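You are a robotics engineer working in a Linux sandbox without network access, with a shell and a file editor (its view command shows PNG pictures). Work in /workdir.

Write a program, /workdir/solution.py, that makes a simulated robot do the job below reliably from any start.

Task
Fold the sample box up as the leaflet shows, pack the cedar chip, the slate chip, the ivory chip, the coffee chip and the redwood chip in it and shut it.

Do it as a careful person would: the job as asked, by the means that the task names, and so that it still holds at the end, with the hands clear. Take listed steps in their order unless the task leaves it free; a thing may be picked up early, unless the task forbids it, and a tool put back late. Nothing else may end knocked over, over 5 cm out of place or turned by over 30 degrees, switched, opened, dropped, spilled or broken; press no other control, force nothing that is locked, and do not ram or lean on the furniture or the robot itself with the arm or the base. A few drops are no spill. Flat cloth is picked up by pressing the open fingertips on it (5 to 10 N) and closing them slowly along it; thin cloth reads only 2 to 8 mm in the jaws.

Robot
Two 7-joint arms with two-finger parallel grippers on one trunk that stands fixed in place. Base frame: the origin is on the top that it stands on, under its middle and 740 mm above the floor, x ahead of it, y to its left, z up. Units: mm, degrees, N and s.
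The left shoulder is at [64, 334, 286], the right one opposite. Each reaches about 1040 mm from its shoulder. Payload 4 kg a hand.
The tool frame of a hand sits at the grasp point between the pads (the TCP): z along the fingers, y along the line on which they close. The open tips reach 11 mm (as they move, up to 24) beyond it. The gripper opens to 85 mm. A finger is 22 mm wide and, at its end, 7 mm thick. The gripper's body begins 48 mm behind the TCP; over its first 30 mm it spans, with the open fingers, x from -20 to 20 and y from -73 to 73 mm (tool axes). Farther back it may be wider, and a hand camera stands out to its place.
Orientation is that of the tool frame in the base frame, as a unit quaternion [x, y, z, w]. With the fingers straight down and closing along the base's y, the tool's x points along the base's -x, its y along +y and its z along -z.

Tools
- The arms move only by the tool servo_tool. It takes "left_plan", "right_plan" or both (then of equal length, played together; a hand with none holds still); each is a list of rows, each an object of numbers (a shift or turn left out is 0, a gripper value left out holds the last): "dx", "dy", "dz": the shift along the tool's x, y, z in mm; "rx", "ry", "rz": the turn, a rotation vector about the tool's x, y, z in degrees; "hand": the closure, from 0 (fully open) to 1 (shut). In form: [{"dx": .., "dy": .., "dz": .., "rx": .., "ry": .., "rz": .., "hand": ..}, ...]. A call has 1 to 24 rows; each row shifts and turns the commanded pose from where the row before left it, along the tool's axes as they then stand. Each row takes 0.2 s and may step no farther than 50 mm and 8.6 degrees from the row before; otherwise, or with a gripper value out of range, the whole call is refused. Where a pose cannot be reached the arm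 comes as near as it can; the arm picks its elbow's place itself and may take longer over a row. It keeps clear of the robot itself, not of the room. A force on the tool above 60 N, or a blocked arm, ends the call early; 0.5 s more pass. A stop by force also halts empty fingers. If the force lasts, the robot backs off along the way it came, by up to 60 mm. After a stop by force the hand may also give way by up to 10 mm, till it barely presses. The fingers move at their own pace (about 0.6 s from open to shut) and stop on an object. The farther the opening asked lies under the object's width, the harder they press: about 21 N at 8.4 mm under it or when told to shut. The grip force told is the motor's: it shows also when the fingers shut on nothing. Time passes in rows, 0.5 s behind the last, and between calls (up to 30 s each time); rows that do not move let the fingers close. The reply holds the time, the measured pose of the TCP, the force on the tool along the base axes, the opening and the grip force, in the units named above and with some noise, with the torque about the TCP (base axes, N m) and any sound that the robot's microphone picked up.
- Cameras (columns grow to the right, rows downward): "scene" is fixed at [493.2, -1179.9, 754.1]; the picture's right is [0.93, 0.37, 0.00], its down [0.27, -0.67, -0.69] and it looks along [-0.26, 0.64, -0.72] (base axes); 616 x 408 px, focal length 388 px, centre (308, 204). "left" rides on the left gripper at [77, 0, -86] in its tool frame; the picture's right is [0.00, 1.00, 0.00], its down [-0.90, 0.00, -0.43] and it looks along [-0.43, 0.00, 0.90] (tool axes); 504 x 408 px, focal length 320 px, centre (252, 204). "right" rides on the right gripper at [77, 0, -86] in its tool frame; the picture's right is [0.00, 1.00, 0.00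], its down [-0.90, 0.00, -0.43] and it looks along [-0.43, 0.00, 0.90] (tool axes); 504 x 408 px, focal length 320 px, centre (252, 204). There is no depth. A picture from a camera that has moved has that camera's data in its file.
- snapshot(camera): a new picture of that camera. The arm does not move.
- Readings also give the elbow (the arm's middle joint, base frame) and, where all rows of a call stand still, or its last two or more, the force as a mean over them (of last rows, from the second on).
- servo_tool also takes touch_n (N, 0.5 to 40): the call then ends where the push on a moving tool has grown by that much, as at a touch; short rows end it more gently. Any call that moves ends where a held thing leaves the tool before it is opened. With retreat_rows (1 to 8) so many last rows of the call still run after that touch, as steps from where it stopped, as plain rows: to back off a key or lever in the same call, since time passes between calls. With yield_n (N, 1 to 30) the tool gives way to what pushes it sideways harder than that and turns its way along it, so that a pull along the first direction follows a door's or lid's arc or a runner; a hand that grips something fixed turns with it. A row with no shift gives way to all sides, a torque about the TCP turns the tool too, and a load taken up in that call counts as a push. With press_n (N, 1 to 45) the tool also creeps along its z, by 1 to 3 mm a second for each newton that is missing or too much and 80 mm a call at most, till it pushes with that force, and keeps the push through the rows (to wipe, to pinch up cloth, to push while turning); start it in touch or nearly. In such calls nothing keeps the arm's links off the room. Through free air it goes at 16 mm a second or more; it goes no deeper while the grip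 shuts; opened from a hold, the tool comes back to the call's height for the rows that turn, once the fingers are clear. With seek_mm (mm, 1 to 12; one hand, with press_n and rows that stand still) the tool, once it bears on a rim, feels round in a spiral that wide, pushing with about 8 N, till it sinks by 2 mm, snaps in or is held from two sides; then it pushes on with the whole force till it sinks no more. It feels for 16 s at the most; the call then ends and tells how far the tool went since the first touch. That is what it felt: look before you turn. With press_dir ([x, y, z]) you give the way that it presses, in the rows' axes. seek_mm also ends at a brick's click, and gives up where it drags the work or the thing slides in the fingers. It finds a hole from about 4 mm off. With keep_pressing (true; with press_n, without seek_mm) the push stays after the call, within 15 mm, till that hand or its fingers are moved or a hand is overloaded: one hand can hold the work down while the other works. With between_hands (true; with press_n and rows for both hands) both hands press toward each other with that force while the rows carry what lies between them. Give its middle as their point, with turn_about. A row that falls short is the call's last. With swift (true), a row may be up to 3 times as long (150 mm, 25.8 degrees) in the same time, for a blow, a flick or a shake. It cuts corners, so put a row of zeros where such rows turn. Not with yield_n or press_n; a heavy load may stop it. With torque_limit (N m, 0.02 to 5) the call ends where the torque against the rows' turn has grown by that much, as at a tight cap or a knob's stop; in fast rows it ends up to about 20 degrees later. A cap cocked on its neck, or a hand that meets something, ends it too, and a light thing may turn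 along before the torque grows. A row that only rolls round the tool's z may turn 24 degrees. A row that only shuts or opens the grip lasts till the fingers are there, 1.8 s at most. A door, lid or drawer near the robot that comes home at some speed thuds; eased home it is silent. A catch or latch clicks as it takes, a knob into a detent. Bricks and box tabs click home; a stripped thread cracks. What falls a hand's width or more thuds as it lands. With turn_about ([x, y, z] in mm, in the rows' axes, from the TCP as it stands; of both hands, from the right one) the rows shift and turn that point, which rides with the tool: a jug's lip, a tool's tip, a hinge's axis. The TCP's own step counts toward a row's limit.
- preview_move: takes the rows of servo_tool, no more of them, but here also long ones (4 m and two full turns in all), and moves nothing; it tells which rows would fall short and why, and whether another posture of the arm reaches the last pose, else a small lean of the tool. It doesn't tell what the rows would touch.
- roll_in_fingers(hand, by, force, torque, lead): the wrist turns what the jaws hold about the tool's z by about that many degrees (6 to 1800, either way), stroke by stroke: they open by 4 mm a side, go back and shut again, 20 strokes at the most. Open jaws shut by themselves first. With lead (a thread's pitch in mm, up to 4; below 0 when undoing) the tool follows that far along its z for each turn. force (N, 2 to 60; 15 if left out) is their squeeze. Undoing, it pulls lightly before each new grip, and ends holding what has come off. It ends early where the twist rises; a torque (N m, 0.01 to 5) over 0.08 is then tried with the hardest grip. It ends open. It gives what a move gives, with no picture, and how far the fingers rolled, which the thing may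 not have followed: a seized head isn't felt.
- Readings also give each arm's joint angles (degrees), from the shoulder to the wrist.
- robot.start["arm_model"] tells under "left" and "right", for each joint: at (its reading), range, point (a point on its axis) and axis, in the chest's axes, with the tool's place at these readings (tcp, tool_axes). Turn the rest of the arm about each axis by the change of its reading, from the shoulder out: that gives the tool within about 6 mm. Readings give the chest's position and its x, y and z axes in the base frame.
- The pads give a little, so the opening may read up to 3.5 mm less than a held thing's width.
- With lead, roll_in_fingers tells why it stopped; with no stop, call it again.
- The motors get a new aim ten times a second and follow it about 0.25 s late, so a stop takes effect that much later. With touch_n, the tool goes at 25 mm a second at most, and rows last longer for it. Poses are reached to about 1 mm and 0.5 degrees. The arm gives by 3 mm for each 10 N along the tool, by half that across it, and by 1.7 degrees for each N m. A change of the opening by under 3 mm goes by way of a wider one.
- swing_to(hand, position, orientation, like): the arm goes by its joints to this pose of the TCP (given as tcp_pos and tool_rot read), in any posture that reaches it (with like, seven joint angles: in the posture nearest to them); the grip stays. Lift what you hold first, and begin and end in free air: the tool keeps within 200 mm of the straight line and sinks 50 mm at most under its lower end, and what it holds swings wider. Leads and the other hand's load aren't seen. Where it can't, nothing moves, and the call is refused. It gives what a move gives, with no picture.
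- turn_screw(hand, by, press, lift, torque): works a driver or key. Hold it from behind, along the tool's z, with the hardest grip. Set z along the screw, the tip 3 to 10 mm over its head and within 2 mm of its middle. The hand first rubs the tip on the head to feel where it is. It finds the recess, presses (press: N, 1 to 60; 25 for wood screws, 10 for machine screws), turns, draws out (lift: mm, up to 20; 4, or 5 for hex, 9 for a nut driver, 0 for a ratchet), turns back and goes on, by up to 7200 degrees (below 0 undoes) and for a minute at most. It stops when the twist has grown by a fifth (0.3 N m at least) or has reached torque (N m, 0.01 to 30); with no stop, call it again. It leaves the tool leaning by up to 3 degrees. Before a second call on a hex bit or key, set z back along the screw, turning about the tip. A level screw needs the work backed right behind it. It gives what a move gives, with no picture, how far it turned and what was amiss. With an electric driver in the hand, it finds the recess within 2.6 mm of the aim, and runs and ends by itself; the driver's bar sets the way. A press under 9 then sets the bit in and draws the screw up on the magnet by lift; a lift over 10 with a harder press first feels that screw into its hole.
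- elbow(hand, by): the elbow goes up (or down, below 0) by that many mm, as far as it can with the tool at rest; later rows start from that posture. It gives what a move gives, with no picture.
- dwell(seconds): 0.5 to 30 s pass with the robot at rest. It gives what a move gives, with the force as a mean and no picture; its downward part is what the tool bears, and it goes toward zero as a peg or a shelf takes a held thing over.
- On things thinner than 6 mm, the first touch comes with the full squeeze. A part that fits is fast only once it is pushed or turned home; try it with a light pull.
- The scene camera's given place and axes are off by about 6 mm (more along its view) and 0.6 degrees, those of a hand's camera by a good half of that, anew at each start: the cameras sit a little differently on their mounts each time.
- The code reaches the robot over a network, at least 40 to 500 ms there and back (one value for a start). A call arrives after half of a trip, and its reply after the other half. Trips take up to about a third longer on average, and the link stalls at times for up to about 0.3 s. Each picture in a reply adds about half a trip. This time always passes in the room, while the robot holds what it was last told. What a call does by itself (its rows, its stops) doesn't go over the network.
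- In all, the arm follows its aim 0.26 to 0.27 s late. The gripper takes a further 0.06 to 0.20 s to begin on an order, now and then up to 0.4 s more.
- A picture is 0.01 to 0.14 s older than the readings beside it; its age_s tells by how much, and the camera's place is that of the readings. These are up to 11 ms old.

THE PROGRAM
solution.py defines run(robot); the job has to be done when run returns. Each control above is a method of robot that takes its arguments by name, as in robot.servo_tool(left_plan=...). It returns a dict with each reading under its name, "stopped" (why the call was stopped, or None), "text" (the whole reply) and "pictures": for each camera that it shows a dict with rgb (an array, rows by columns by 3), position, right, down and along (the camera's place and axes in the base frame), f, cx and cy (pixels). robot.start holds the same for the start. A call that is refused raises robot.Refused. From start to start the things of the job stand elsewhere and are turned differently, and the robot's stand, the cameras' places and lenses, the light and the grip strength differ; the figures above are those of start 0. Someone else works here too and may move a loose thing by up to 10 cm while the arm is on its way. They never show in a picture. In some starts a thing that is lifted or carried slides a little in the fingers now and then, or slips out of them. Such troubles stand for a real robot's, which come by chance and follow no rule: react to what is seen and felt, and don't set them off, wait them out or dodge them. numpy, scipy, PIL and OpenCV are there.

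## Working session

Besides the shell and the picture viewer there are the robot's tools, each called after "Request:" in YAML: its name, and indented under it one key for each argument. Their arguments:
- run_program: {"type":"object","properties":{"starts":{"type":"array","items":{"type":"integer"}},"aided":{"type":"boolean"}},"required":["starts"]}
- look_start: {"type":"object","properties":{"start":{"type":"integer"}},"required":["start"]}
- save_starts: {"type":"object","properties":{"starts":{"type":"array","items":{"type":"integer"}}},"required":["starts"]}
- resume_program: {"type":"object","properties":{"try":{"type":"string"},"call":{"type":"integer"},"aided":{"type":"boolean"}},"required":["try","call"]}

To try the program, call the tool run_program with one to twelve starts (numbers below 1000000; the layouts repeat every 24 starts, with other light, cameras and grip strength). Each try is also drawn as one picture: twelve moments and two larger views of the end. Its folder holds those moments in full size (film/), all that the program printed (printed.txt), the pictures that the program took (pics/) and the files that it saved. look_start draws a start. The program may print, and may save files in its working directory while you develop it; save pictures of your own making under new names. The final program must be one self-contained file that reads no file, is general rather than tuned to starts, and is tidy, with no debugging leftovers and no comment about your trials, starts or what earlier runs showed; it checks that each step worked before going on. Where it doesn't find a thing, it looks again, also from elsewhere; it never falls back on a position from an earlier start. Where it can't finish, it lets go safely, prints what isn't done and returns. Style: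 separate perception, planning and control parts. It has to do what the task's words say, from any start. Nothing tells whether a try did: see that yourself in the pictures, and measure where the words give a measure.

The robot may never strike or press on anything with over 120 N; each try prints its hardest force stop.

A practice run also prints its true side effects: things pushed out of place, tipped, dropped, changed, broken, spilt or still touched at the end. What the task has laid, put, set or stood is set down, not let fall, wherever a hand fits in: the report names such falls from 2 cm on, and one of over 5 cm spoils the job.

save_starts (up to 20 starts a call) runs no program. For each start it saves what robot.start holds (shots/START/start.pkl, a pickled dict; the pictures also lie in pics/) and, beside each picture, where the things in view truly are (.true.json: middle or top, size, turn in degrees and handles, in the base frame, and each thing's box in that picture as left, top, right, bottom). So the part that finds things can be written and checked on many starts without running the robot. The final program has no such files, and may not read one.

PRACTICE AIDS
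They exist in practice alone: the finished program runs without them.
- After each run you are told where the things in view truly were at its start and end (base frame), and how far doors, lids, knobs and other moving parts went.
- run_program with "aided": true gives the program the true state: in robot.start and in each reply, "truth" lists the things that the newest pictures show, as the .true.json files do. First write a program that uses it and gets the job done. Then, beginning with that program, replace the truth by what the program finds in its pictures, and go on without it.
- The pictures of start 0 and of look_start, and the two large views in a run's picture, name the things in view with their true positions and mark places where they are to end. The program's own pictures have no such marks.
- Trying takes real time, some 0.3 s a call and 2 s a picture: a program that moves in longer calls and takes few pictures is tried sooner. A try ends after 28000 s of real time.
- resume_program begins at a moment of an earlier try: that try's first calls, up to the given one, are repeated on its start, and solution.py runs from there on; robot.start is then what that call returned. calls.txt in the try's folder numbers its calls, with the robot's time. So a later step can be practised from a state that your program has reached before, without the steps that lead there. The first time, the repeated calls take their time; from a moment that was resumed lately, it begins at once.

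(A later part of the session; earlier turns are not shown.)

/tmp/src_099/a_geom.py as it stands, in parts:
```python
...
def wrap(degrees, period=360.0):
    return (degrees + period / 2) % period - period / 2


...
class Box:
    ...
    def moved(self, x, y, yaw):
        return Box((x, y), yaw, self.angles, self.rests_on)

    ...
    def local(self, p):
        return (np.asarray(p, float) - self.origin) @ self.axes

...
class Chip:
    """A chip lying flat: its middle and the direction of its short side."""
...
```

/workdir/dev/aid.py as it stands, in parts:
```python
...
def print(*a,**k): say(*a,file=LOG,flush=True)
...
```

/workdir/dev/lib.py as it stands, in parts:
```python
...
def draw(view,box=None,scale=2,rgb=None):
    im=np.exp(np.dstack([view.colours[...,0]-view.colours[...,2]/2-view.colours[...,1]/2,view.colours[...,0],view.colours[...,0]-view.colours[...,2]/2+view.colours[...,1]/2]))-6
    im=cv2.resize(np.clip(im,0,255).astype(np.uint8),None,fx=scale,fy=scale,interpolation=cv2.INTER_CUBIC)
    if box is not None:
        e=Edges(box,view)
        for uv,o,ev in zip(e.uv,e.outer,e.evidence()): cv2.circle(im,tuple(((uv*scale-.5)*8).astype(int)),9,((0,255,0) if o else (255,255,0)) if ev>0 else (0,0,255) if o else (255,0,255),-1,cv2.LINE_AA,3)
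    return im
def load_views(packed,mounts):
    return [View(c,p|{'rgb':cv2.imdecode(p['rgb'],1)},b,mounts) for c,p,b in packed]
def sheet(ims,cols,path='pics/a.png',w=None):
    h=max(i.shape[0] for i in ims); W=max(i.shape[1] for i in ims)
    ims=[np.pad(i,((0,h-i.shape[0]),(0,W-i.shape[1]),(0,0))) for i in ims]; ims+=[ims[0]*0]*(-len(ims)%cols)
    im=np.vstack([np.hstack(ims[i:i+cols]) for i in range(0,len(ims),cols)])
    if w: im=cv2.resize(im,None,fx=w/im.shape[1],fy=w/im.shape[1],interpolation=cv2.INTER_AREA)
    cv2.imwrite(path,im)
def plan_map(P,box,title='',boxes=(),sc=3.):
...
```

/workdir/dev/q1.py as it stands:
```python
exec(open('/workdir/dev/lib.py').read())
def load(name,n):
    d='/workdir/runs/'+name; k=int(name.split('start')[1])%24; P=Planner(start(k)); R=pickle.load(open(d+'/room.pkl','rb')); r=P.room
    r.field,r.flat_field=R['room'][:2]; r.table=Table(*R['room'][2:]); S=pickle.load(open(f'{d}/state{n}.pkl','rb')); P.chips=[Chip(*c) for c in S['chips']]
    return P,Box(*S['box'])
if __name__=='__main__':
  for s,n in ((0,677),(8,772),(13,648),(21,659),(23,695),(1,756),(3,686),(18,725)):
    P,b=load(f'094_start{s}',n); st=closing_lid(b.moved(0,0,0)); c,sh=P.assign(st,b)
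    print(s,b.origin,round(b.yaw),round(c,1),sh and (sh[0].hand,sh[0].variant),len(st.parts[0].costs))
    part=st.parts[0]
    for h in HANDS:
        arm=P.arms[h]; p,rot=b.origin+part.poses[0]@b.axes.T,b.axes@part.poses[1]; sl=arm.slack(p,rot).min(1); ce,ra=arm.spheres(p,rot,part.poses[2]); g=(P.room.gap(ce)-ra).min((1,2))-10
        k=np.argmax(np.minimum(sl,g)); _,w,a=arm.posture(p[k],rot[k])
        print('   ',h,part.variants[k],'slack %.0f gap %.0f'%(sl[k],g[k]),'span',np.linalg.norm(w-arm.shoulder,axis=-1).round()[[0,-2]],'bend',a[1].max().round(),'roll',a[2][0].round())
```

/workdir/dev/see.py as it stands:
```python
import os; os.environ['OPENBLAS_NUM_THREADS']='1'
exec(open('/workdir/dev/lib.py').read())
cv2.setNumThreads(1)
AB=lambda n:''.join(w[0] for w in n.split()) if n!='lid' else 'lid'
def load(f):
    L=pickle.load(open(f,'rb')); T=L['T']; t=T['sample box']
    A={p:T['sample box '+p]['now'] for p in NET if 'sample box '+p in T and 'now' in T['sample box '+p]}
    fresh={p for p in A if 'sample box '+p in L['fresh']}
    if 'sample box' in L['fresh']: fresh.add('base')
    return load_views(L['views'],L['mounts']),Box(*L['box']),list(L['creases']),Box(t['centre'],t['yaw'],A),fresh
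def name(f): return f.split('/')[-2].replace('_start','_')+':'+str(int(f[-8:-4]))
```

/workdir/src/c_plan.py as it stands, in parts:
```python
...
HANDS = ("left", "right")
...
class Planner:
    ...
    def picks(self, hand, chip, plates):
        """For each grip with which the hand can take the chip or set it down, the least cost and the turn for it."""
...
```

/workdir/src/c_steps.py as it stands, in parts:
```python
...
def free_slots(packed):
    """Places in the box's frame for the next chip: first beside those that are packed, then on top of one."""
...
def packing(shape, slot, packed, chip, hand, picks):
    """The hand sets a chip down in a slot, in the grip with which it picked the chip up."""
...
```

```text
truly, parts that move: sample box left side turns from 90 (shut) to 0 (open) degrees: 0 at the start, 0 to 153 on the way, 89.6 at the end; sample box left back ear turns from 90 (shut) to 0 (open) degrees: 0 at the start, -53.1 to 145.2 on the way, 90 at the end; sample box left front ear turns from 90 (shut) to 0 (open) degrees: -0 at the start, -53.1 to 143.3 on the way, 89.6 at the end; sample box back wall turns from 90 (shut) to 0 (open) degrees: -0 at the start, -2.4 to 90.5 on the way, 90.5 at the end; sample box left lid wing turns from 90 (shut) to 0 (open) degrees: 0 at the start, 0 to 103.7 on the way, 87.8 at the end; sample box front wall turns from 90 (shut) to 0 (open) degrees: -0 at the start, -0 to 90.6 on the way, 89.4 at the end; sample box lid turns from 90 (shut) to 0 (open) degrees: 0 at the start, -1.5 to 90.6 on the way, 90.6 at the end; sample box wall top turns from 90 (shut) to 0 (open) degrees: -0 at the start, -0 to 97.7 on the way, 82.7 at the end
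DONE
calls 782 cpu 159 fw89 wt83 iw96 bw90 lid91 lf95 rs90 rfe90 rbe90 rlw88 ls90 lfe90 lbe90 llw88

start 35: the program ran to its end; ended at 1539 s after 664 calls; force stops 0; side effects: none; picture: runs/099_start35/film.png
truly, at the start (base frame, mm): sample box middle [159.0, -533.0, 2.0], turned 162.0 degrees; cedar chip middle [269.0, -209.0, 10.0], turned -76.0 degrees; sample box inside top [159.0, -535.0, 3.0], turned 162.0 degrees; slate chip middle [262.0, -65.0, 10.0], turned 85.0 degrees; ivory chip middle [170.0, -206.0, 10.0], turned 107.0 degrees; coffee chip middle [99.0, -120.0, 10.0], turned 122.0 degrees; redwood chip middle [67.0, -229.0, 10.0], turned 33.0 degrees; sample box left front ear middle [322.0, -467.0, 2.0], turned to -0.0 degrees (shut 90.0, open 0.0); sample box left side middle [289.0, -574.0, 2.0], turned to 0.0 degrees (shut 90.0, open 0.0); sample box left back ear middle [255.0, -679.0, 2.0], turned to 0.0 degrees (shut 90.0, open 0.0); sample box front wall middle [193.0, -428.0, 2.0], turned to -0.0 degrees (shut 90.0, open 0.0); sample box wall top middle [201.0, -402.0, 2.0], turned to -0.0 degrees (shut 90.0, open 0.0); sample box inner wall middle [209.0, -376.0, 2.0], turned to -0.0 degrees (shut 90.0, open 0.0); green t-shirt middle [192.0, 104.0, 41.0], its own corners (two of the hem, then the upper outer ends) [[328.0, 60.0, 2.0], [192.0, 86.0, 1.0], [278.0, 181.0, 3.0], [262.0, 25.0, 1.0]], the middle of its top edge [52.0, 113.0, 9.0], 13% lying open
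truly, at the end (base frame, mm): sample box inside top [280.0, -236.0, 3.0], turned -75.0 degrees; sample box lid middle [283.0, -235.0, 48.0], turned to 90.3 degrees (shut 90.0, open 0.0); sample box wall top middle [198.0, -258.0, 50.0], turned to 83.8 degrees (shut 90.0, open 0.0); sample box lid flap middle [206.0, -256.0, 28.0], turned to 94.6 degrees (shut 90.0, open 0.0); sample box inner wall middle [202.0, -257.0, 27.0], turned to 95.3 degrees (shut 90.0, open 0.0); sample box front wall middle [195.0, -259.0, 26.0], turned to 89.4 degrees (shut 90.0, open 0.0); sample box right lid wing middle [308.0, -340.0, 30.0], turned to 87.8 degrees (shut 90.0, open 0.0); sample box back wall middle [362.0, -214.0, 26.0], turned to 90.5 degrees (shut 90.0, open 0.0); sample box left lid wing middle [252.0, -132.0, 30.0], turned to 87.8 degrees (shut 90.0, open 0.0); sample box right side middle [307.0, -344.0, 26.0], turned to 89.7 degrees (shut 90.0, open 0.0); sample box left side middle [250.0, -129.0, 26.0], turned to 89.7 degrees (shut 90.0, open 0.0); brass center boss middle [32.0, -1100.0, 10.0], turned -90.0 degrees; west letter tile middle [117.0, -1100.0, 10.0], turned -100.0 degrees; north letter tile middle [207.0, -1100.0, 10.0], turned 102.0 degrees; cream compass point middle [75.0, -1180.0, 10.0], turned -98.0 degrees; orange compass point middle [200.0, -1180.0, 10.0], turned -87.0 degrees
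truly, parts that move: sample box left front ear turns from 90 (shut) to 0 (open) degrees: -0 at the start, -48.2 to 144.7 on the way, 89.6 at the end; sample box left side turns from 90 (shut) to 0 (open) degrees: 0 at the start, 0 to 151.6 on the way, 89.7 at the end; sample box left back ear turns from 90 (shut) to 0 (open) degrees: 0 at the start, -48.1 to 146.6 on the way, 86.7 at the end; sample box front wall turns from 90 (shut) to 0 (open) degrees: -0 at the start, -0 to 90.6 on the way, 89.4 at the end; sample box wall top turns from 90 (shut) to 0 (open) degrees: -0 at the start, -0 to 97.7 on the way, 83.8 at the end; sample box inner wall turns from 90 (shut) to 0 (open) degrees: -0 at the start, -0 to 109 on the way, 95.3 at the end; sample box lid flap turns from 90 (shut) to 0 (open) degrees: 0 at the start, 0 to 158.5 on the way, 94.6 at the end; sample box left lid wing turns from 90 (shut) to 0 (open) degrees: 0 at the start, 0 to 105.1 on the way, 87.8 at the end
DONE
calls 664 cpu 122 fw89 wt84 iw95 bw90 lid90 lf95 rs90 rfe90 rbe90 rlw88 ls90 lfe90 lbe87 llw88

start 36: the program ran to its end; ended at 1780 s after 718 calls; force stops 0; side effects: none; picture: runs/099_start36/film.png
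truly, at the start (base frame, mm): sample box middle [233.0, -523.0, 2.0], turned 157.0 degrees; cedar chip middle [290.0, -267.0, 10.0], turned -171.0 degrees; sample box inside top [232.0, -524.0, 3.0], turned 157.0 degrees; slate chip middle [339.0, -144.0, 10.0], turned 18.0 degrees; coffee chip middle [133.0, -61.0, 10.0], turned 140.0 degrees; redwood chip middle [202.0, -183.0, 10.0], turned 118.0 degrees; sample box left side middle [357.0, -577.0, 2.0], turned to 0.0 degrees (shut 90.0, open 0.0); sample box left back ear middle [313.0, -678.0, 2.0], turned to 0.0 degrees (shut 90.0, open 0.0); sample box left front ear middle [402.0, -474.0, 2.0], turned to -0.0 degrees (shut 90.0, open 0.0); sample box left lid wing middle [261.0, -774.0, 2.0], turned to 0.0 degrees (shut 90.0, open 0.0); sample box back wall middle [189.0, -625.0, 2.0], turned to -0.0 degrees (shut 90.0, open 0.0); sample box front wall middle [277.0, -421.0, 2.0], turned to -0.0 degrees (shut 90.0, open 0.0); sample box wall top middle [287.0, -396.0, 2.0], turned to -0.0 degrees (shut 90.0, open 0.0); sample box lid middle [147.0, -721.0, 2.0], turned to 0.0 degrees (shut 90.0, open 0.0); sample box inner wall middle [298.0, -371.0, 2.0], turned to -0.0 degrees (shut 90.0, open 0.0); sample box right side middle [108.0, -469.0, 2.0], turned to 0.0 degrees (shut 90.0, open 0.0)
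truly, at the end (base frame, mm): sample box inside top [299.0, -216.0, 3.0], turned -63.0 degrees; sample box lid middle [302.0, -214.0, 48.0], turned to 90.5 degrees (shut 90.0, open 0.0); sample box wall top middle [223.0, -255.0, 50.0], turned to 80.4 degrees (shut 90.0, open 0.0); sample box lid flap middle [231.0, -251.0, 27.0], turned to 94.9 degrees (shut 90.0, open 0.0); sample box inner wall middle [227.0, -253.0, 27.0], turned to 98.6 degrees (shut 90.0, open 0.0); sample box front wall middle [220.0, -256.0, 26.0], turned to 89.5 degrees (shut 90.0, open 0.0); sample box right lid wing middle [348.0, -311.0, 30.0], turned to 87.8 degrees (shut 90.0, open 0.0); sample box back wall middle [375.0, -177.0, 26.0], turned to 90.5 degrees (shut 90.0, open 0.0); sample box left lid wing middle [250.0, -120.0, 30.0], turned to 87.7 degrees (shut 90.0, open 0.0); sample box right side middle [349.0, -316.0, 26.0], turned to 89.8 degrees (shut 90.0, open 0.0); sample box left side middle [247.0, -117.0, 26.0], turned to 89.3 degrees (shut 90.0, open 0.0); green t-shirt middle [192.0, 104.0, 41.0], its own corners (two of the hem, then the upper outer ends) [[328.0, 60.0, 2.0], [192.0, 86.0, 1.0], [278.0, 181.0, 3.0], [262.0, 25.0, 1.0]], the middle of its top edge [52.0, 113.0, 9.0], 13% lying open
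truly, parts that move: sample box left side turns from 90 (shut) to 0 (open) degrees: 0 at the start, 0 to 149.5 on the way, 89.3 at the end; sample box left back ear turns from 90 (shut) to 0 (open) degrees: 0 at the start, -39.9 to 145.8 on the way, 90 at the end; sample box left front ear turns from 90 (shut) to 0 (open) degrees: -0 at the start, -39.9 to 144 on the way, 89.6 at the end; sample box left lid wing turns from 90 (shut) to 0 (open) degrees: 0 at the start, 0 to 101.5 on the way, 87.7 at the end; sample box back wall turns from 90 (shut) to 0 (open) degrees: -0 at the start, -2.7 to 90.5 on the way, 90.5 at the end; sample box front wall turns from 90 (shut) to 0 (open) degrees: -0 at the start, -0 to 90 on the way, 89.5 at the end; sample box wall top turns from 90 (shut) to 0 (open) degrees: -0 at the start, -0 to 97.9 on the way, 80.4 at the end; sample box lid turns from 90 (shut) to 0 (open) degrees: 0 at the start, -2.3 to 90.5 on the way, 90.5 at the end
DONE
calls 718 cpu 137 fw90 wt80 iw99 bw90 lid90 lf95 rs90 rfe90 rbe90 rlw88 ls89 lfe90 lbe90 llw88

start 39: the program ran to its end; ended at 2017 s after 762 calls; force stops 0; side effects: none; picture: runs/099_start39/film.png
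truly, at the start (base frame, mm): sample box middle [158.0, -625.0, 2.0], turned -172.0 degrees; cedar chip middle [369.0, -511.0, 10.0], turned 74.0 degrees; sample box inside top [159.0, -626.0, 3.0], turned -172.0 degrees; slate chip middle [281.0, -382.0, 10.0], turned 86.0 degrees; ivory chip middle [182.0, -377.0, 10.0], turned 124.0 degrees; coffee chip middle [313.0, -238.0, 10.0], turned 85.0 degrees; redwood chip middle [180.0, -265.0, 10.0], turned 167.0 degrees; green t-shirt middle [242.0, -46.0, 41.0], its own corners (two of the hem, then the upper outer ends) [[378.0, -90.0, 2.0], [242.0, -64.0, 1.0], [328.0, 31.0, 3.0], [312.0, -125.0, 1.0]], the middle of its top edge [102.0, -37.0, 9.0], 13% lying open; sample box left side middle [293.0, -607.0, 2.0], turned to 0.0 degrees (shut 90.0, open 0.0); sample box left front ear middle [278.0, -496.0, 2.0], turned to -0.0 degrees (shut 90.0, open 0.0); sample box left back ear middle [307.0, -716.0, 2.0], turned to 0.0 degrees (shut 90.0, open 0.0); sample box left lid wing middle [312.0, -826.0, 2.0], turned to 0.0 degrees (shut 90.0, open 0.0); sample box front wall middle [144.0, -515.0, 2.0], turned to -0.0 degrees (shut 90.0, open 0.0); sample box back wall middle [173.0, -735.0, 2.0], turned to -0.0 degrees (shut 90.0, open 0.0); sample box wall top middle [140.0, -488.0, 2.0], turned to -0.0 degrees (shut 90.0, open 0.0)
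truly, at the end (base frame, mm): sample box middle [312.0, -343.0, 2.0], turned -66.0 degrees; cedar chip middle [272.0, -304.0, 13.0], turned 115.0 degrees; sample box inside top [314.0, -342.0, 3.0], turned -66.0 degrees; slate chip middle [347.0, -327.0, 13.0], turned -65.0 degrees; ivory chip middle [272.0, -302.0, 32.0], turned 115.0 degrees; coffee chip middle [316.0, -399.0, 13.0], turned -66.0 degrees; redwood chip middle [318.0, -399.0, 32.0], turned 113.0 degrees; sample box left lid wing middle [270.0, -244.0, 30.0], turned to 87.8 degrees (shut 90.0, open 0.0); sample box left side middle [267.0, -241.0, 26.0], turned to 89.8 degrees (shut 90.0, open 0.0); sample box lid middle [317.0, -341.0, 48.0], turned to 90.4 degrees (shut 90.0, open 0.0); sample box wall top middle [236.0, -377.0, 50.0], turned to 80.0 degrees (shut 90.0, open 0.0); sample box lid flap middle [244.0, -374.0, 27.0], turned to 94.0 degrees (shut 90.0, open 0.0); sample box inner wall middle [240.0, -376.0, 27.0], turned to 99.0 degrees (shut 90.0, open 0.0); sample box left back ear middle [354.0, -232.0, 26.0], turned to 90.0 degrees (shut 90.0, open 0.0); sample box front wall middle [233.0, -378.0, 26.0], turned to 89.5 degrees (shut 90.0, open 0.0); sample box back wall middle [391.0, -307.0, 26.0], turned to 90.5 degrees (shut 90.0, open 0.0)
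truly, parts that move: sample box left side turns from 90 (shut) to 0 (open) degrees: 0 at the start, 0 to 146.6 on the way, 89.8 at the end; sample box left front ear turns from 90 (shut) to 0 (open) degrees: -0 at the start, -27.9 to 142.8 on the way, 89.6 at the end; sample box left back ear turns from 90 (shut) to 0 (open) degrees: 0 at the start, -27.9 to 146.7 on the way, 90 at the end; sample box left lid wing turns from 90 (shut) to 0 (open) degrees: 0 at the start, 0 to 104.3 on the way, 87.8 at the end; sample box front wall turns from 90 (shut) to 0 (open) degrees: -0 at the start, -0 to 90.5 on the way, 89.5 at the end; sample box back wall turns from 90 (shut) to 0 (open) degrees: -0 at the start, -2.4 to 90.5 on the way, 90.5 at the end; sample box wall top turns from 90 (shut) to 0 (open) degrees: -0 at the start, -0 to 98.2 on the way, 80 at the end; sample box inner wall turns from 90 (shut) to 0 (open) degrees: -0 at the start, -0 to 109.1 on the way, 99 at the end
DONE
calls 762 cpu 157 fw90 wt80 iw99 bw90 lid90 lf94 rs90 rfe90 rbe90 rlw88 ls90 lfe90 lbe90 llw88

start 40: the program ran to its end; ended at 1784 s after 688 calls; force stops 0; side effects: none; picture: runs/099_start40/film.png
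truly, at the start (base frame, mm): sample box middle [304.0, -552.0, 2.0], turned -169.0 degrees; cedar chip middle [177.0, -273.0, 10.0], turned 17.0 degrees; sample box inside top [304.0, -554.0, 3.0], turned -169.0 degrees; slate chip middle [383.0, -248.0, 10.0], turned -65.0 degrees; ivory chip middle [282.0, -222.0, 10.0], turned 82.0 degrees; coffee chip middle [343.0, -133.0, 10.0], turned 54.0 degrees; redwood chip middle [103.0, -166.0, 10.0], turned 104.0 degrees; sample box left front ear middle [416.0, -416.0, 2.0], turned to -0.0 degrees (shut 90.0, open 0.0); sample box left side middle [437.0, -527.0, 2.0], turned to 0.0 degrees (shut 90.0, open 0.0); sample box front wall middle [283.0, -443.0, 2.0], turned to -0.0 degrees (shut 90.0, open 0.0); sample box wall top middle [278.0, -417.0, 2.0], turned to -0.0 degrees (shut 90.0, open 0.0); sample box inner wall middle [273.0, -390.0, 2.0], turned to -0.0 degrees (shut 90.0, open 0.0); sample box left back ear middle [458.0, -635.0, 2.0], turned to 0.0 degrees (shut 90.0, open 0.0); sample box back wall middle [325.0, -661.0, 2.0], turned to -0.0 degrees (shut 90.0, open 0.0); sample box right front ear middle [150.0, -468.0, 2.0], turned to -0.0 degrees (shut 90.0, open 0.0); sample box right side middle [171.0, -578.0, 2.0], turned to 0.0 degrees (shut 90.0, open 0.0)
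truly, at the end (base frame, mm): sample box inside top [342.0, -259.0, 3.0], turned -89.0 degrees; sample box lid middle [345.0, -258.0, 49.0], turned to 90.2 degrees (shut 90.0, open 0.0); sample box wall top middle [257.0, -260.0, 50.0], turned to 80.4 degrees (shut 90.0, open 0.0); sample box lid flap middle [266.0, -260.0, 28.0], turned to 95.2 degrees (shut 90.0, open 0.0); sample box inner wall middle [261.0, -260.0, 27.0], turned to 98.7 degrees (shut 90.0, open 0.0); sample box front wall middle [254.0, -260.0, 26.0], turned to 89.5 degrees (shut 90.0, open 0.0); sample box left lid wing middle [340.0, -151.0, 30.0], turned to 87.7 degrees (shut 90.0, open 0.0); sample box back wall middle [427.0, -257.0, 26.0], turned to 90.5 degrees (shut 90.0, open 0.0); sample box left side middle [338.0, -147.0, 26.0], turned to 89.6 degrees (shut 90.0, open 0.0); sample box right lid wing middle [345.0, -366.0, 30.0], turned to 87.8 degrees (shut 90.0, open 0.0); sample box right side middle [343.0, -370.0, 26.0], turned to 89.9 degrees (shut 90.0, open 0.0); green t-shirt middle [242.0, 54.0, 41.0], its own corners (two of the hem, then the upper outer ends) [[378.0, 10.0, 2.0], [242.0, 35.0, 1.0], [328.0, 131.0, 3.0], [312.0, -25.0, 1.0]], the middle of its top edge [102.0, 63.0, 9.0], 13% lying open
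truly, parts that move: sample box left front ear turns from 90 (shut) to 0 (open) degrees: -0 at the start, -40.6 to 143.1 on the way, 89.6 at the end; sample box left side turns from 90 (shut) to 0 (open) degrees: 0 at the start, 0 to 149.6 on the way, 89.6 at the end; sample box front wall turns from 90 (shut) to 0 (open) degrees: -0 at the start, -0 to 90.6 on the way, 89.5 at the end; sample box wall top turns from 90 (shut) to 0 (open) degrees: -0 at the start, -0 to 98.3 on the way, 80.4 at the end; sample box inner wall turns from 90 (shut) to 0 (open) degrees: -0 at the start, -0 to 109.1 on the way, 98.7 at the end; sample box left back ear turns from 90 (shut) to 0 (open) degrees: 0 at the start, -40.5 to 149.1 on the way, 90 at the end; sample box back wall turns from 90 (shut) to 0 (open) degrees: -0 at the start, -2.6 to 90.5 on the way, 90.5 at the end; sample box right front ear turns from 90 (shut) to 0 (open) degrees: -0 at the start, -40.5 to 142.9 on the way, 89.6 at the end
DONE
calls 688 cpu 124 fw90 wt80 iw99 bw90 lid90 lf95 rs90 rfe90 rbe90 rlw88 ls90 lfe90 lbe90 llw88
```

```bash
cd /workdir; cp -r src /tmp/src_099; grep -v "SEE err\|heard" runs/099_start127/log.txt | cut -c1-190 | sed -n '1,8p;/pack_one/,$p' | head -70
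```

```text
[0] overlook 1 False [ 203.4 -491.1] [ -42.6 -425.1] 79 89.0 [375.8 274.7 874.2 418.8]
[5] overlook 2 False [ 202.9 -492.8] [ -39.1 -418.8] 80 89.0 [375.8 273.2 878.5 418.2]
calibrated True [0.99, 1.0, 0.97, 1.0, 0.97, 0.99, 0.96, 0.99, 0.0, 0.0, 0.0, 0.0, 0.99]
leaflet [ -41.3 -416.3] 80
survey 13 [-0.3  0.7] -0.4 0.0 [402.6 397.7 273.6 875.1] [1, 1, 1, 1, 1]
[54] slide ('r', [330, 15]) [ 200.7 -570.3  179.6]
  [68] box shifted [ 0.5 27.7] -1
    -> F 1 12 G25 | 
[454] pack_one
  [475] packed [-0.3 34.7 12.5] -10 [2]
    -> F 1 2 G31 | fw90 wt81 iw98 bw23 lf97 rs90 rfe90 rbe84 rlw61 ls90 lfe90 lbe85 llw60
[475] pack_one
  [495] packed [52.2 -3.8 12.5] -2 [2]
    -> F 2 3 G31 | fw90 wt81 iw98 bw21 lid-2 lf95 rs90 rfe90 rbe84 rlw61 ls90 lfe90 lbe85 llw60
[495] pack_one
  [520] packed [51.2 -3.4 31.5] 0 [2]
    -> F 1 2 G32 | fw90 wt81 iw98 bw21 lid-2 lf95 rs90 rfe90 rbe84 rlw61 ls90 lfe90 lbe85 llw60
[520] pack_one
Trying a chip again: the fingers did not get the chip
  [536-539] seek [ 202.2 -179.8    9.5] 1 missing 0 [1, 1]
[539] pack_one
  [559] packed [-0.3 34.7 31.5] 0 [2]
    -> F 1 2 G31 | fw90 wt81 iw98 bw21 lid-2 lf95 rs90 rfe90 rbe84 rlw61 ls90 lfe90 lbe85 llw60
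[559] pack_one
[559] set_aside [114.2 -84.2   9.5] 
    -> F 1 1 G31 | fw90 wt81 iw98 bw21 lid-2 lf95 rs90 rfe90 rbe84 rlw61 ls90 lfe90 lbe85 llw60
    -> F 1 1 G31 | fw90 wt81 iw98 bw21 lid-2 lf95 rs90 rfe90 rbe84 rlw61 ls90 lfe90 lbe85 llw60
[573] pack_one
[573] set_aside [274.2 -85.    9.5] 
    -> F 1 1 G31 | fw90 wt81 iw98 bw21 lid-2 lf95 rs90 rfe90 rbe84 rlw61 ls90 lfe90 lbe85 llw60
    -> F 1 1 G31 | fw90 wt81 iw98 bw21 lid-2 lf95 rs90 rfe90 rbe84 rlw61 ls90 lfe90 lbe85 llw60
[598] pack_one
[598] set_aside [ 114.2 -124.2    9.5] 
    -> F 2 1 G31 | fw90 wt81 iw98 bw21 lid-2 lf95 rs90 rfe90 rbe84 rlw61 ls90 lfe90 lbe85 llw60
    -> F 2 1 G31 | fw90 wt81 iw98 bw21 lid-2 lf95 rs90 rfe90 rbe84 rlw61 ls90 lfe90 lbe85 llw60
[615] pack_one
[615] set_aside [272.8 -85.    9.5] 
    -> F 2 2 G31 | fw90 wt81 iw98 bw21 lid-2 lf95 rs90 rfe90 rbe84 rlw61 ls90 lfe90 lbe85 llw60
    -> F 2 2 G31 | fw90 wt81 iw98 bw21 lid-2 lf95 rs90 rfe90 rbe84 rlw61 ls90 lfe90 lbe85 llw60
[633] pack_one
[633] set_aside [ 112.8 -124.2    9.5] 
    -> F 2 1 G31 | fw90 wt81 iw98 bw21 lid-2 lf95 rs90 rfe90 rbe84 rlw61 ls90 lfe90 lbe85 llw60
    -> F 2 1 G31 | fw90 wt81 iw98 bw21 lid-2 lf95 rs90 rfe90 rbe84 rlw61 ls90 lfe90 lbe85 llw60
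[650] pack_one
[650] set_aside [272.  -85.    9.5] 
    -> F 2 1 G31 | fw90 wt81 iw98 bw21 lid-2 lf95 rs90 rfe90 rbe84 rlw61 ls90 lfe90 lbe85 llw60
    -> F 2 1 G31 | fw90 wt81 iw98 bw21 lid-2 lf95 rs90 rfe90 rbe84 rlw61 ls90 lfe90 lbe85 llw60
[668] pack_one
[668] set_aside [ 111.2 -126.5    9.5] 
    -> F 1 1 G31 | fw90 wt81 iw98 bw21 lid-2 lf95 rs90 rfe90 rbe84 rlw61 ls90 lfe90 lbe85 llw60
    -> F 1 1 G31 | fw90 wt81 iw98 bw21 lid-2 lf95 rs90 rfe90 rbe84 rlw61 ls90 lfe90 lbe85 llw60
[685] pack_one
[685] set_aside [270.5 -85.8   9.5] 
    -> F 1 1 G31 | fw90 wt81 iw98 bw21 lid-2 lf95 rs90 rfe90 rbe84 rlw61 ls90 lfe90 lbe85 llw60
    -> F 1 1 G31 | fw90 wt81 iw98 bw21 lid-2 lf95 rs90 rfe90 rbe84 rlw61 ls90 lfe90 lbe85 llw60
[704] pack_one
[704] set_aside [ 109.8 -126.5    9.5] 
    -> F 2 2 G31 | fw90 wt81 iw98 bw21 lid-2 lf95 rs90 rfe90 rbe84 rlw61 ls90 lfe90 lbe85 llw60
    -> F 2 2 G31 | fw90 wt81 iw98 bw21 lid-2 lf95 rs90 rfe90 rbe84 rlw61 ls90 lfe90 lbe85 llw60
[722] pack_one
[722] set_aside [269.8 -85.8   9.5] 
    -> F 2 2 G31 | fw90 wt81 iw98 bw21 lid-2 lf95 rs90 rfe90 rbe84 rlw61 ls90 lfe90 lbe85 llw60
    -> F 2 2 G31 | fw90 wt81 iw98 bw21 lid-2 lf95 rs90 rfe90 rbe84 rlw61 ls90 lfe90 lbe85 llw60
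[741] FAIL Traceback (most recent call last):
  File "solution.py", line 2665, in guarded
    try: f(); say('DONE')
         ~^^
  File "solution.py", line 2616, in do
    for f in s.stages().values(): f()
                                  ~^^
```

```bash
cd /workdir && for s in 38 41 102 140 33 35 36 39 40; do echo "== $s"; grep -E "overlook|leaflet|Trying|Planning|Looking|STOP|TEXT.*(short|reach)|unsure|While|chip " runs/099_start$s/log.txt | grep -v "pack_one\|held thing left the tool; the commanded pose is now the measured one \[" | cut -c1-190; done
```

```text
== 38
[0] overlook 1 True [ 506.5 -326. ] [ 352.5 -424. ] 150 45.0 [398.1 299.3 285.1 979.2]
Looking from elsewhere: the right hand cannot get out of the way
Looking from elsewhere: the right hand cannot get out of the way
Looking from elsewhere: the right hand cannot get out of the way
leaflet [ 351.5 -410.7] 150
Trying the lid flap again: it stands at 73 degrees
  [466] SEE unsure ['scene', 'left']
Trying the lid flap again: it stands at 72 degrees
  [492] SEE unsure ['scene', 'left']
Trying the lid flap again: it stands at 73 degrees
  [518] SEE unsure ['scene', 'left']
Trying the lid flap again: it stands at 74 degrees
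  [544] SEE unsure ['scene', 'left']
Trying the lid flap again: it stands at 72 degrees
Trying a chip again: the chip is not to be seen where it was
Trying a chip again: the fingers did not get the chip
Trying a chip again: the fingers did not get the chip
== 41
[0] overlook 1 True [161.9 559.8] [379.9 493.8] -97 89.0 [847.   67.9 373.9 610.4]
Looking from elsewhere: the left hand cannot get out of the way
Looking from elsewhere: the left hand cannot get out of the way
leaflet [389.7 471.5] -97
Trying a chip again: the chip is not to be seen where it was
== 102
[0] overlook 1 False [ 197.1 -468.2] [ 175.1 -170.2] 26 0.0 [451.3 419.8 237.8 820.3]
[4] overlook 2 False [ 197.8 -465.8] [  -0.2 -355.8] 90 0.0 [451.5 422.2 241.5 818.8]
leaflet [   6.2 -362.7] 91
Trying a chip again: the move of the right hand ended early: stopped in row 1 (right hand): the held thing left the tool; the commanded pose is now the measured one
== 140
[0] overlook 1 False [ 257.8 -612.9] [-188.2 -754.9] -17 0.0 [453.5 375.  369.  919.5]
[5] overlook 2 True [ 256.8 -609.9] [  14.8 -591.9] 91 0.0 [450.9 375.  243.5 916.4]
Looking from elsewhere: the right hand cannot get out of the way
Looking from elsewhere: the right hand cannot get out of the way
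Looking from elsewhere: the right hand cannot get out of the way
leaflet [  14.6 -605.4] 89
  [97] STOP stopped in row 9 (left hand): the force on the tool passed its limit at 60 N (the readings are from after the  [[70.6, 81.5, -1.2, 33.8, -56.9, 30.7, -103.9], [-46.9, 41.7, -2.9,
Trying the left side again: the move of the right hand ended early: stopped in row 9 (left hand): the force on the tool passed its limit at 60 N (the readings are from after the stop); the c
Trying a chip again: the chip is not to be seen where it was
== 33
[0] overlook 1 True [ 268.9 -554.4] [  42.9 -660.4] 91 0.0 [455.7 375.  230.3 933. ]
leaflet [  45.2 -651.7] 91
Trying the left side again: the move of the right hand ended early: stopped in row 2 (right hand): the held thing left the tool; the commanded pose is now the measured one
== 35
[0] overlook 1 True [ 164.8 -532.1] [ -25.2 -402.1] 88 1.0 [403.  373.7 277.4 870.9]
leaflet [ -31.  -399.9] 88
Trying a chip again: the chip is not to be seen where it was
== 36
[0] overlook 1 True [ 233.1 -522.4] [ -28.9 -524.4] 79 0.0 [401.8 374.9 272.6 881.3]
leaflet [ -30.  -525.5] 79
== 39
[0] overlook 1 True [ 155.7 -621.5] [ -14.3 -615.5] 84 0.0 [ 449.8  375.   224.5 1020.7]
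Looking from elsewhere: the right hand cannot get out of the way
leaflet [ -11.4 -618.8] 85
Planning anew: the chip is not to be seen where it was
Trying the right side again: the finger slipped off the edge
Trying a chip again: the fingers did not get the chip
Trying a chip again: the chip is not to be seen where it was
== 40
[0] overlook 1 True [ 314.6 -562.6] [  52.6 -644.6] 87 0.0 [465.4 375.2 214.9 937.2]
leaflet [  42.1 -637.8] 86
Trying the right side again: the finger slipped off the edge
Trying the back wall again: it stands at 14 degrees
Trying a chip again: the chip is not to be seen where it was
```

```bash
cd /workdir && cat > dev/q5.py <<'EOF'
exec(open('/workdir/dev/q1.py').read().split("if __name__")[0])
for n in (559,573,598):
    P,b=load('099_start127',n); S=pickle.load(open(f'runs/099_start127/state{n}.pkl','rb')); packed=[Chip(*c) for c in S['extra']]
    print(n,b.origin,round(b.yaw),[(c.centre,round(c.yaw)) for c in P.chips],free_slots(packed))
    shape=b.moved(0,0,0); picks={(c,h):P.picks(h,c,[]) for c in P.chips for h in HANDS}
    for k,w in picks.items():
        print(k[1],len(w),[len(packing(shape,s,packed,*k,w).parts[0].costs) for s in free_slots(packed)] if w else '')
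print([(c.centre,round(c.yaw)) for c in packed],[(n,b.local(t['centre']),round(wrap(t['yaw']-b.yaw,180))) for n,t in S['T'].items() if 'chip' in n])
cv2.imwrite('/tmp/a.png',plan_map(P,b,'127',sc=2.5))
EOF
python dev/q5.py; grep -v "heard" runs/099_start127/log.txt | cut -c1-190 | sed -n '/pack_one/,$p' | head -3;  grep -v "heard" runs/099_start127/log.txt | cut -c1-150 | grep -B12 -m1 pack_one
```

```text
559 [ 233.3 -576.6    0. ] 338 [(array([114.2, -84.2,   9.5]), 150)] []
left 24 []
right 1 []
573 [ 233.3 -576.6    0. ] 338 [(array([274.2, -85. ,   9.5]), 0)] []
left 36 []
right 16 []
598 [ 233.3 -576.6    0. ] 338 [(array([ 114.2, -124.2,    9.5]), 122)] []
left 35 []
right 10 []
[(array([-0.3, 34.7, 12.5]), -10), (array([52.2, -3.8, 12.5]), -2), (array([51.2, -3.4, 31.5]), 0), (array([-0.3, 34.7, 31.5]), 0)] [('cedar chip', array([ 0.6, 33.1, 32. ]), 1), ('slate chip', array([50.6, -6.3, 32. ]), 1), ('ivory chip', array([52.4, -5.5, 13. ]), 0), ('coffee chip', array([ 0.8, 35.3, 13. ]), 0), ('redwood chip', array([-276.5,  377.3,   10. ]), -38)]
[454] pack_one
  [475] packed [-0.3 34.7 12.5] -10 [2]
    -> F 1 2 G31 | fw90 wt81 iw98 bw23 lf97 rs90 rfe90 rbe84 rlw61 ls90 lfe90 lbe85 llw60
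[367] crimp lid flap ('r', [0, 1])
    -> F 1 2 G24 | fw90 wt80 iw98 bw26 lf65 rs90 rfe90 rbe85 ls90 lfe90 lbe85
[376] slide ('r', [0, -12, -1]) [ 158.7 -583.5  217.5]
    -> F 1 1 G26 | fw90 wt81 iw98 bw26 lf65 rs90 rfe90 rbe85 ls90 lfe90 lbe85
[393] crimp left lid wing ('r', [0, 1])
    -> F 1 2 G24 | fw90 wt81 iw98 bw24 lf65 rs90 rfe90 rbe84 ls90 lfe90 lbe85 llw61
[414] crimp right lid wing ('r', [0, -1])
    -> F 1 2 G23 | fw90 wt81 iw98 bw23 lf65 rs90 rfe90 rbe84 rlw61 ls90 lfe90 lbe85 llw60
[425] slide ('r', [0, -24, 1]) [ 230.3 -580.4  338.5]
    -> F 1 2 G26 | fw90 wt81 iw98 bw23 lf65 rs90 rfe90 rbe84 rlw61 ls90 lfe90 lbe85 llw60
[442] flatten lid flap ('l', [-50, 0, 1]) ('r', [50, 225, 180, 12, 1])
    -> F 4 19 G25 | fw90 wt81 iw98 bw23 lf97 rs90 rfe90 rbe84 rlw61 ls90 lfe90 lbe85 llw60
[454] pack_one
```

```bash
cd /workdir && grep -v "heard" runs/099_start38/log.txt | cut -c1-190 | sed -n '/crimp lid flap/,/pack_one/p'; echo; grep -v heard runs/099_start140/log.txt | cut -c1-250 | sed -n '8,22p'; echo; grep -v heard runs/099_start33/log.txt | cut -c1-250 | sed -n '5,22p'
```

```text
[413] crimp lid flap ('l', [0, 1])
    -> F 5 1 G12 | fw90 wt80 iw98 bw15 lid-2 lf67 rs90 rfe90 rbe84 rlw59 ls90 lfe90 lbe92 llw59
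[436] flatten lid flap ('l', [-50, 0, 1]) ('r', [25, 165, 80, 0, 1])
  [447] box shifted [ 16.7 -11.4] 8
    -> F 18 22 G17 | fw90 wt80 iw98 bw15 lf72 rs90 rfe90 rbe84 rlw59 ls90 lfe90 lbe92 llw59
Trying the lid flap again: it stands at 73 degrees
[462] flatten lid flap ('l', [0, 20, 1]) ('r', [0, 165, 100, 24, 1])
  [466] SEE unsure ['scene', 'left']
  [474] box shifted [ 0.5 -8.6] 1
    -> F 23 25 G17 | fw90 wt81 iw98 bw15 lf72 rs90 rfe90 rbe83 rlw59 ls90 lfe90 lbe92 llw59
Trying the lid flap again: it stands at 72 degrees
[488] flatten lid flap ('l', [50, 10, 1]) ('r', [-25, 165, 340, 0, 1])
  [492] SEE unsure ['scene', 'left']
  [504] box shifted [-33.8  -4.3] -11
    -> F 12 21 G18 | fw90 wt81 iw98 bw15 lf72 rs90 rfe90 rbe83 rlw59 ls90 lfe90 lbe92 llw59
Trying the lid flap again: it stands at 73 degrees
[514] flatten lid flap ('l', [-50, -10, 1]) ('r', [-50, 165, 180, 42, 1])
  [518] SEE unsure ['scene', 'left']
  [526] box shifted [  5. -12.] 2
    -> F 26 26 G17 | fw90 wt81 iw98 bw15 lf72 rs90 rfe90 rbe83 rlw59 ls90 lfe90 lbe92 llw59
Trying the lid flap again: it stands at 74 degrees
[540] flatten lid flap ('l', [50, 0, 1]) ('r', [-50, 165, 140, 12, 1])
  [544] SEE unsure ['scene', 'left']
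  [552] box shifted [-17.7  -1.4] -6
    -> F 14 22 G17 | fw90 wt81 iw98 bw15 lid4 lf72 rs90 rfe90 rbe83 rlw59 ls90 lfe90 lbe92 llw59
Trying the lid flap again: it stands at 72 degrees
[564] flatten lid flap ('l', [50, 0, 1]) ('r', [-50, 195, 120, 24, -1])
    -> F 5 23 G18 | fw90 wt81 iw98 bw15 lid4 lf94 rs90 rfe90 rbe83 rlw59 ls90 lfe90 lbe92 llw59
[582] pack_one

survey 12 [-0.4 -0.4] 0.0 0.0 [450.9 375.  226.8 924.7] [1, 1, 2, 1, 1]
[68] slide ('r', [330, 15]) [ 240.6 -559.4  175. ]
  [78] box shifted [  6.9 -21.5] 0
    -> F 1 10 G19 | 
[84] raise_side left side ('r', [0, 10, 1]) ('l', [20, 0, 80, 50, 1])
  [97] STOP stopped in row 9 (left hand): the force on the tool passed its limit at 60 N (the readings are from after the  [[70.6, 81.5, -1.2, 33.8, -56.9, 30.7, -103.9], [-46.9, 41.7, -2.9, 103.4, -10.0, 40.6, 48.2]]
Trying the left side again: the move of the right hand ended early: stopped in row 9 (left hand): the force on the tool passed its limit at 60 N (the readings are from after the stop); the commanded pose is now the measured one
  [102] box shifted [-20.5  -2.6] 1
[102] slide ('r', [330, 15]) [ 227.4 -548.1  176.9]
  [114] box shifted [ -1.  -14.6] -0
    -> F 2 10 G19 | 
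[120] raise_side left side ('r', [0, 5, 1]) ('l', [40, 0, 80, 42, 1])
  [136] box shifted [-15.4  -2.4] 1
    -> F 25 17 G19 | ls91 lfe-28 lbe-28
[145] slide ('r', [0, -12, 1]) [ 335.9 -526.9  257.7]

survey 12 [0.2 1.3] 0.1 0.0 [454.6 375.  226.  922.3] [1, 1, 1, 1, 10]
[69] set_aside [ 366.5 -282.     9.5] 
    -> F 2 1 G36 | 
[86] set_aside [ 284.  -180.5    9.5] 
    -> F 1 1 G36 | 
[102] set_aside [ 398.2 -180.     9.5] 
    -> F 1 1 G36 | 
[119] set_aside [ 193.2 -136.5    9.5] 
  [133] STOP stopped in row 2 (right hand): the held thing left the tool; the commanded pose is now the measured one [[56.5, 0.7, 27.2, 81.4, -0.2, 98.0, 0.8], [78.5, 42.2, -3.6, 103.2, -32.6, 31.3, 96.6]]
Trying the left side again: the move of the right hand ended early: stopped in row 2 (right hand): the held thing left the tool; the commanded pose is now the measured one
  [141-144] seek [ 40.1 179.3   0. ] 1 missing 0 [1, 1, 2, 1, 1]
[144] slide ('r', [330, 15]) [ 371.6 -285.8  163.3]
  [155] box shifted [-31.3 -75.7] 3
    -> F 2 11 G28 | 
[155] slide ('r', [330, 15]) [ 380.2 -361.5  166.2]
  [164] box shifted [-13.5   0. ] 0
    -> F 2 12 G28 | 
[170] raise_side right side ('l', [0, 10, 1]) ('r', [0, 0, 300, 50, 1])
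```

```bash
cd /workdir && cat dev/show.py; grep -h -A1 "flatten" runs/09[4-9]*/log.txt | grep -A1 "165" | cut -c1-110 | grep -v "^--" | head -40; ls runs/099_start38/loc04[4-9]*
```

```text
exec(open('/workdir/dev/see.py').read())
ims=[]
for a in sys.argv[1:]:
    r,ns=a.split(':')
    for n in ns.split(','):
        mode=n[-1] if n[-1].isalpha() else ''; n=n.rstrip('tns')
        views,b,cr,t,fresh=load(f'runs/{r.replace("_","_start") if "start" not in r else r}/loc{int(n):04d}.pkl')
        for v in views:
            if (v.camera=='scene')!=(mode=='s') and any((w.camera=='scene')==(mode=='s') for w in views): continue
            im=draw(v,{'t':t,'n':None}.get(mode,b),1); cv2.putText(im,f'{r}:{n} {v.camera}',(5,20),0,.6,(0,255,255),2); ims.append(im[:,:504] if v.camera!='scene' else im[:,56:560])
sheet(ims,3 if len(ims)>4 or len(ims)==3 else 2)
[471] flatten lid flap ('r', [50, 0, 1]) ('l', [-50, 165, 20, 24, 1])
    -> F 19 4 | fw90 wt80 iw99 bw18 lf93 rs90 rfe90 rbe86 rlw59 ls90 lfe90 lbe86 llw59
[523] flatten lid flap ('l', [0, 0, -1]) ('r', [50, 165, 140, 33, 1])
    -> F 4 20 | fw90 wt80 iw99 bw23 lf95 rs90 rfe90 rbe86 rlw60 ls90 lfe90 lbe85 llw60
[460] flatten lid flap ('l', [-50, 0, 1]) ('r', [-50, 165, 140, 24, 1])
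    -> F 4 19 | fw90 wt80 iw99 bw24 lf95 rs90 rfe90 rbe87 rlw61 ls90 lfe90 lbe84 llw60
[556] flatten lid flap ('l', [0, -20, 1]) ('r', [50, 165, 200, 12, 1])
    -> F 4 20 | fw90 wt80 iw99 bw18 lf93 rs90 rfe90 rbe84 rlw60 ls90 lfe90 lbe81 llw60
[475] flatten lid flap ('l', [0, 0, 1]) ('r', [-25, 165, 140, 24, 1])
    -> F 4 19 | fw89 wt83 iw96 bw24 lf96 rs90 rfe90 rbe85 rlw60 ls90 lfe90 lbe87 llw60
[488] flatten lid flap ('r', [-50, 0, 1]) ('l', [-50, 165, 40, 42, 1])
    -> F 20 5 | fw90 wt80 iw99 bw24 lf95 rs90 rfe90 rbe85 rlw60 ls90 lfe90 lbe86 llw60
[521] flatten lid flap ('l', [-50, 0, 1]) ('r', [25, 165, 200, 12, 1])
    -> F 3 19 | fw90 wt81 iw98 bw18 lf96 rs90 rfe90 rbe82 rlw60 ls91 lfe90 lbe86 llw60
[541] flatten lid flap ('l', [-50, 0, 1]) ('r', [-50, 165, 120, 24, 1])
    -> F 4 18 | fw90 wt80 iw99 bw16 lf92 rs90 rfe90 rbe85 rlw60 ls90 lfe90 lbe92 llw60
[431] flatten lid flap ('l', [-50, 0, 1]) ('r', [-50, 165, 120, 24, 1])
    -> F 3 18 G28 | fw90 wt80 iw99 bw23 lf95 rs90 rfe90 rbe84 rlw59 ls90 lfe90 lbe87 llw59
[430] flatten lid flap ('l', [-50, 0, 1]) ('r', [25, 165, 200, 12, 1])
    -> F 5 19 G17 | fw90 wt81 iw98 bw17 lf95 rs90 rfe90 rbe85 rlw59 ls90 lfe90 lbe85 llw60
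[479] flatten lid flap ('l', [-50, 0, 1]) ('r', [0, 165, 160, 24, 1])
    -> F 5 21 G31 | fw90 wt80 iw99 bw24 lf94 rs90 rfe90 rbe83 rlw60 ls90 lfe90 lbe87 llw60
[440] flatten lid flap ('l', [-50, 0, 1]) ('r', [25, 165, 80, 0, 1])
    -> F 4 20 G22 | fw90 wt80 iw99 bw24 lf95 rs90 rfe90 rbe88 rlw60 ls90 lfe90 lbe87 llw53
[446] flatten lid flap ('l', [0, 0, 1]) ('r', [-25, 165, 120, 24, 1])
    -> F 4 19 G20 | fw90 wt80 iw99 bw17 lf96 rs90 rfe90 rbe85 rlw59 ls90 lfe90 lbe83 llw59
[518] flatten lid flap ('r', [0, 0, 1]) ('l', [-25, 165, 0, 33, 1])
    -> F 20 5 G19 | fw90 wt80 iw99 bw16 lf95 rs90 rfe90 rbe89 rlw60 ls90 lfe90 lbe80 llw59
[568] flatten lid flap ('l', [-50, 0, 1]) ('r', [25, 165, 200, 12, 1])
    -> F 4 20 G29 | fw89 wt83 iw96 bw24 lf95 rs90 rfe90 rbe85 rlw60 ls90 lfe90 lbe85 llw60
[434] flatten lid flap ('l', [-50, 0, 1]) ('r', [-25, 165, 160, 24, 1])
    -> F 5 21 G29 | fw89 wt84 iw95 bw24 lf95 rs90 rfe90 rbe84 rlw60 ls90 lfe90 lbe86 llw60
[502] flatten lid flap ('l', [-50, 0, 1]) ('r', [0, 165, 140, 24, 1])
    -> F 3 19 G17 | fw90 wt80 iw99 bw17 lf95 rs90 rfe90 rbe85 rlw59 ls90 lfe90 lbe81 llw58
[436] flatten lid flap ('l', [-50, 0, 1]) ('r', [25, 165, 80, 0, 1])
  [447] box shifted [ 16.7 -11.4] 8
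[462] flatten lid flap ('l', [0, 20, 1]) ('r', [0, 165, 100, 24, 1])
  [466] SEE unsure ['scene', 'left']
[488] flatten lid flap ('l', [50, 10, 1]) ('r', [-25, 165, 340, 0, 1])
  [492] SEE unsure ['scene', 'left']
runs/099_start38/loc0440.pkl
runs/099_start38/loc0447.pkl
runs/099_start38/loc0456.pkl
runs/099_start38/loc0462.pkl
runs/099_start38/loc0466.pkl
runs/099_start38/loc0474.pkl
runs/099_start38/loc0483.pkl
runs/099_start38/loc0488.pkl
runs/099_start38/loc0492.pkl
```

```bash
cd /workdir && cat > dev/pv.py <<'EOF'
exec(open('/workdir/dev/lib.py').read())
ims=[]
for a in sys.argv[1:]:
    r,ns=a.split(':')
    for n in ns.split(','):
        S=pickle.load(open(f'runs/{r.replace("_","_start")}/loc{int(n):04d}.pkl','rb')); V=load_views(S['views'],S['mounts'])
        for v in V:
            im=draw(v,None,1); cv2.putText(im,f'{r}:{n} {v.camera}',(5,20),0,.6,(0,255,255),2); ims.append(im[:,:504] if v.camera!='scene' else im[:,56:560])
sheet(ims,3 if len(ims)>4 or len(ims)==3 else 2)
EOF
python dev/pv.py 099_38:440,466,518; python - <<'EOF'
exec(open('/workdir/dev/q1.py').read().split("if __name__")[0])
P,b=load('099_start38',436); print(b.origin,b.yaw); cv2.imwrite('/tmp/a.png',plan_map(P,b,'38',sc=3))
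S=pickle.load(open('/workdir/runs/099_start38/loc0466.pkl','rb')); print({n:(t['centre'],t.get('now')) for n,t in S['T'].items() if n in ('sample box lid','sample box back wall','sample box','sample box lid flap')})
EOF
```

```text
[ 490.6 -263.4    0. ] 349.91196876212916
{'sample box': ([513.0, -276.0, 19.0], None), 'sample box back wall': ([515.0, -166.0, 9.0], 14.6), 'sample box lid': ([518.0, -62.0, 29.0], 6.2), 'sample box lid flap': ([521.0, 19.0, 67.0], 71.5)}
```

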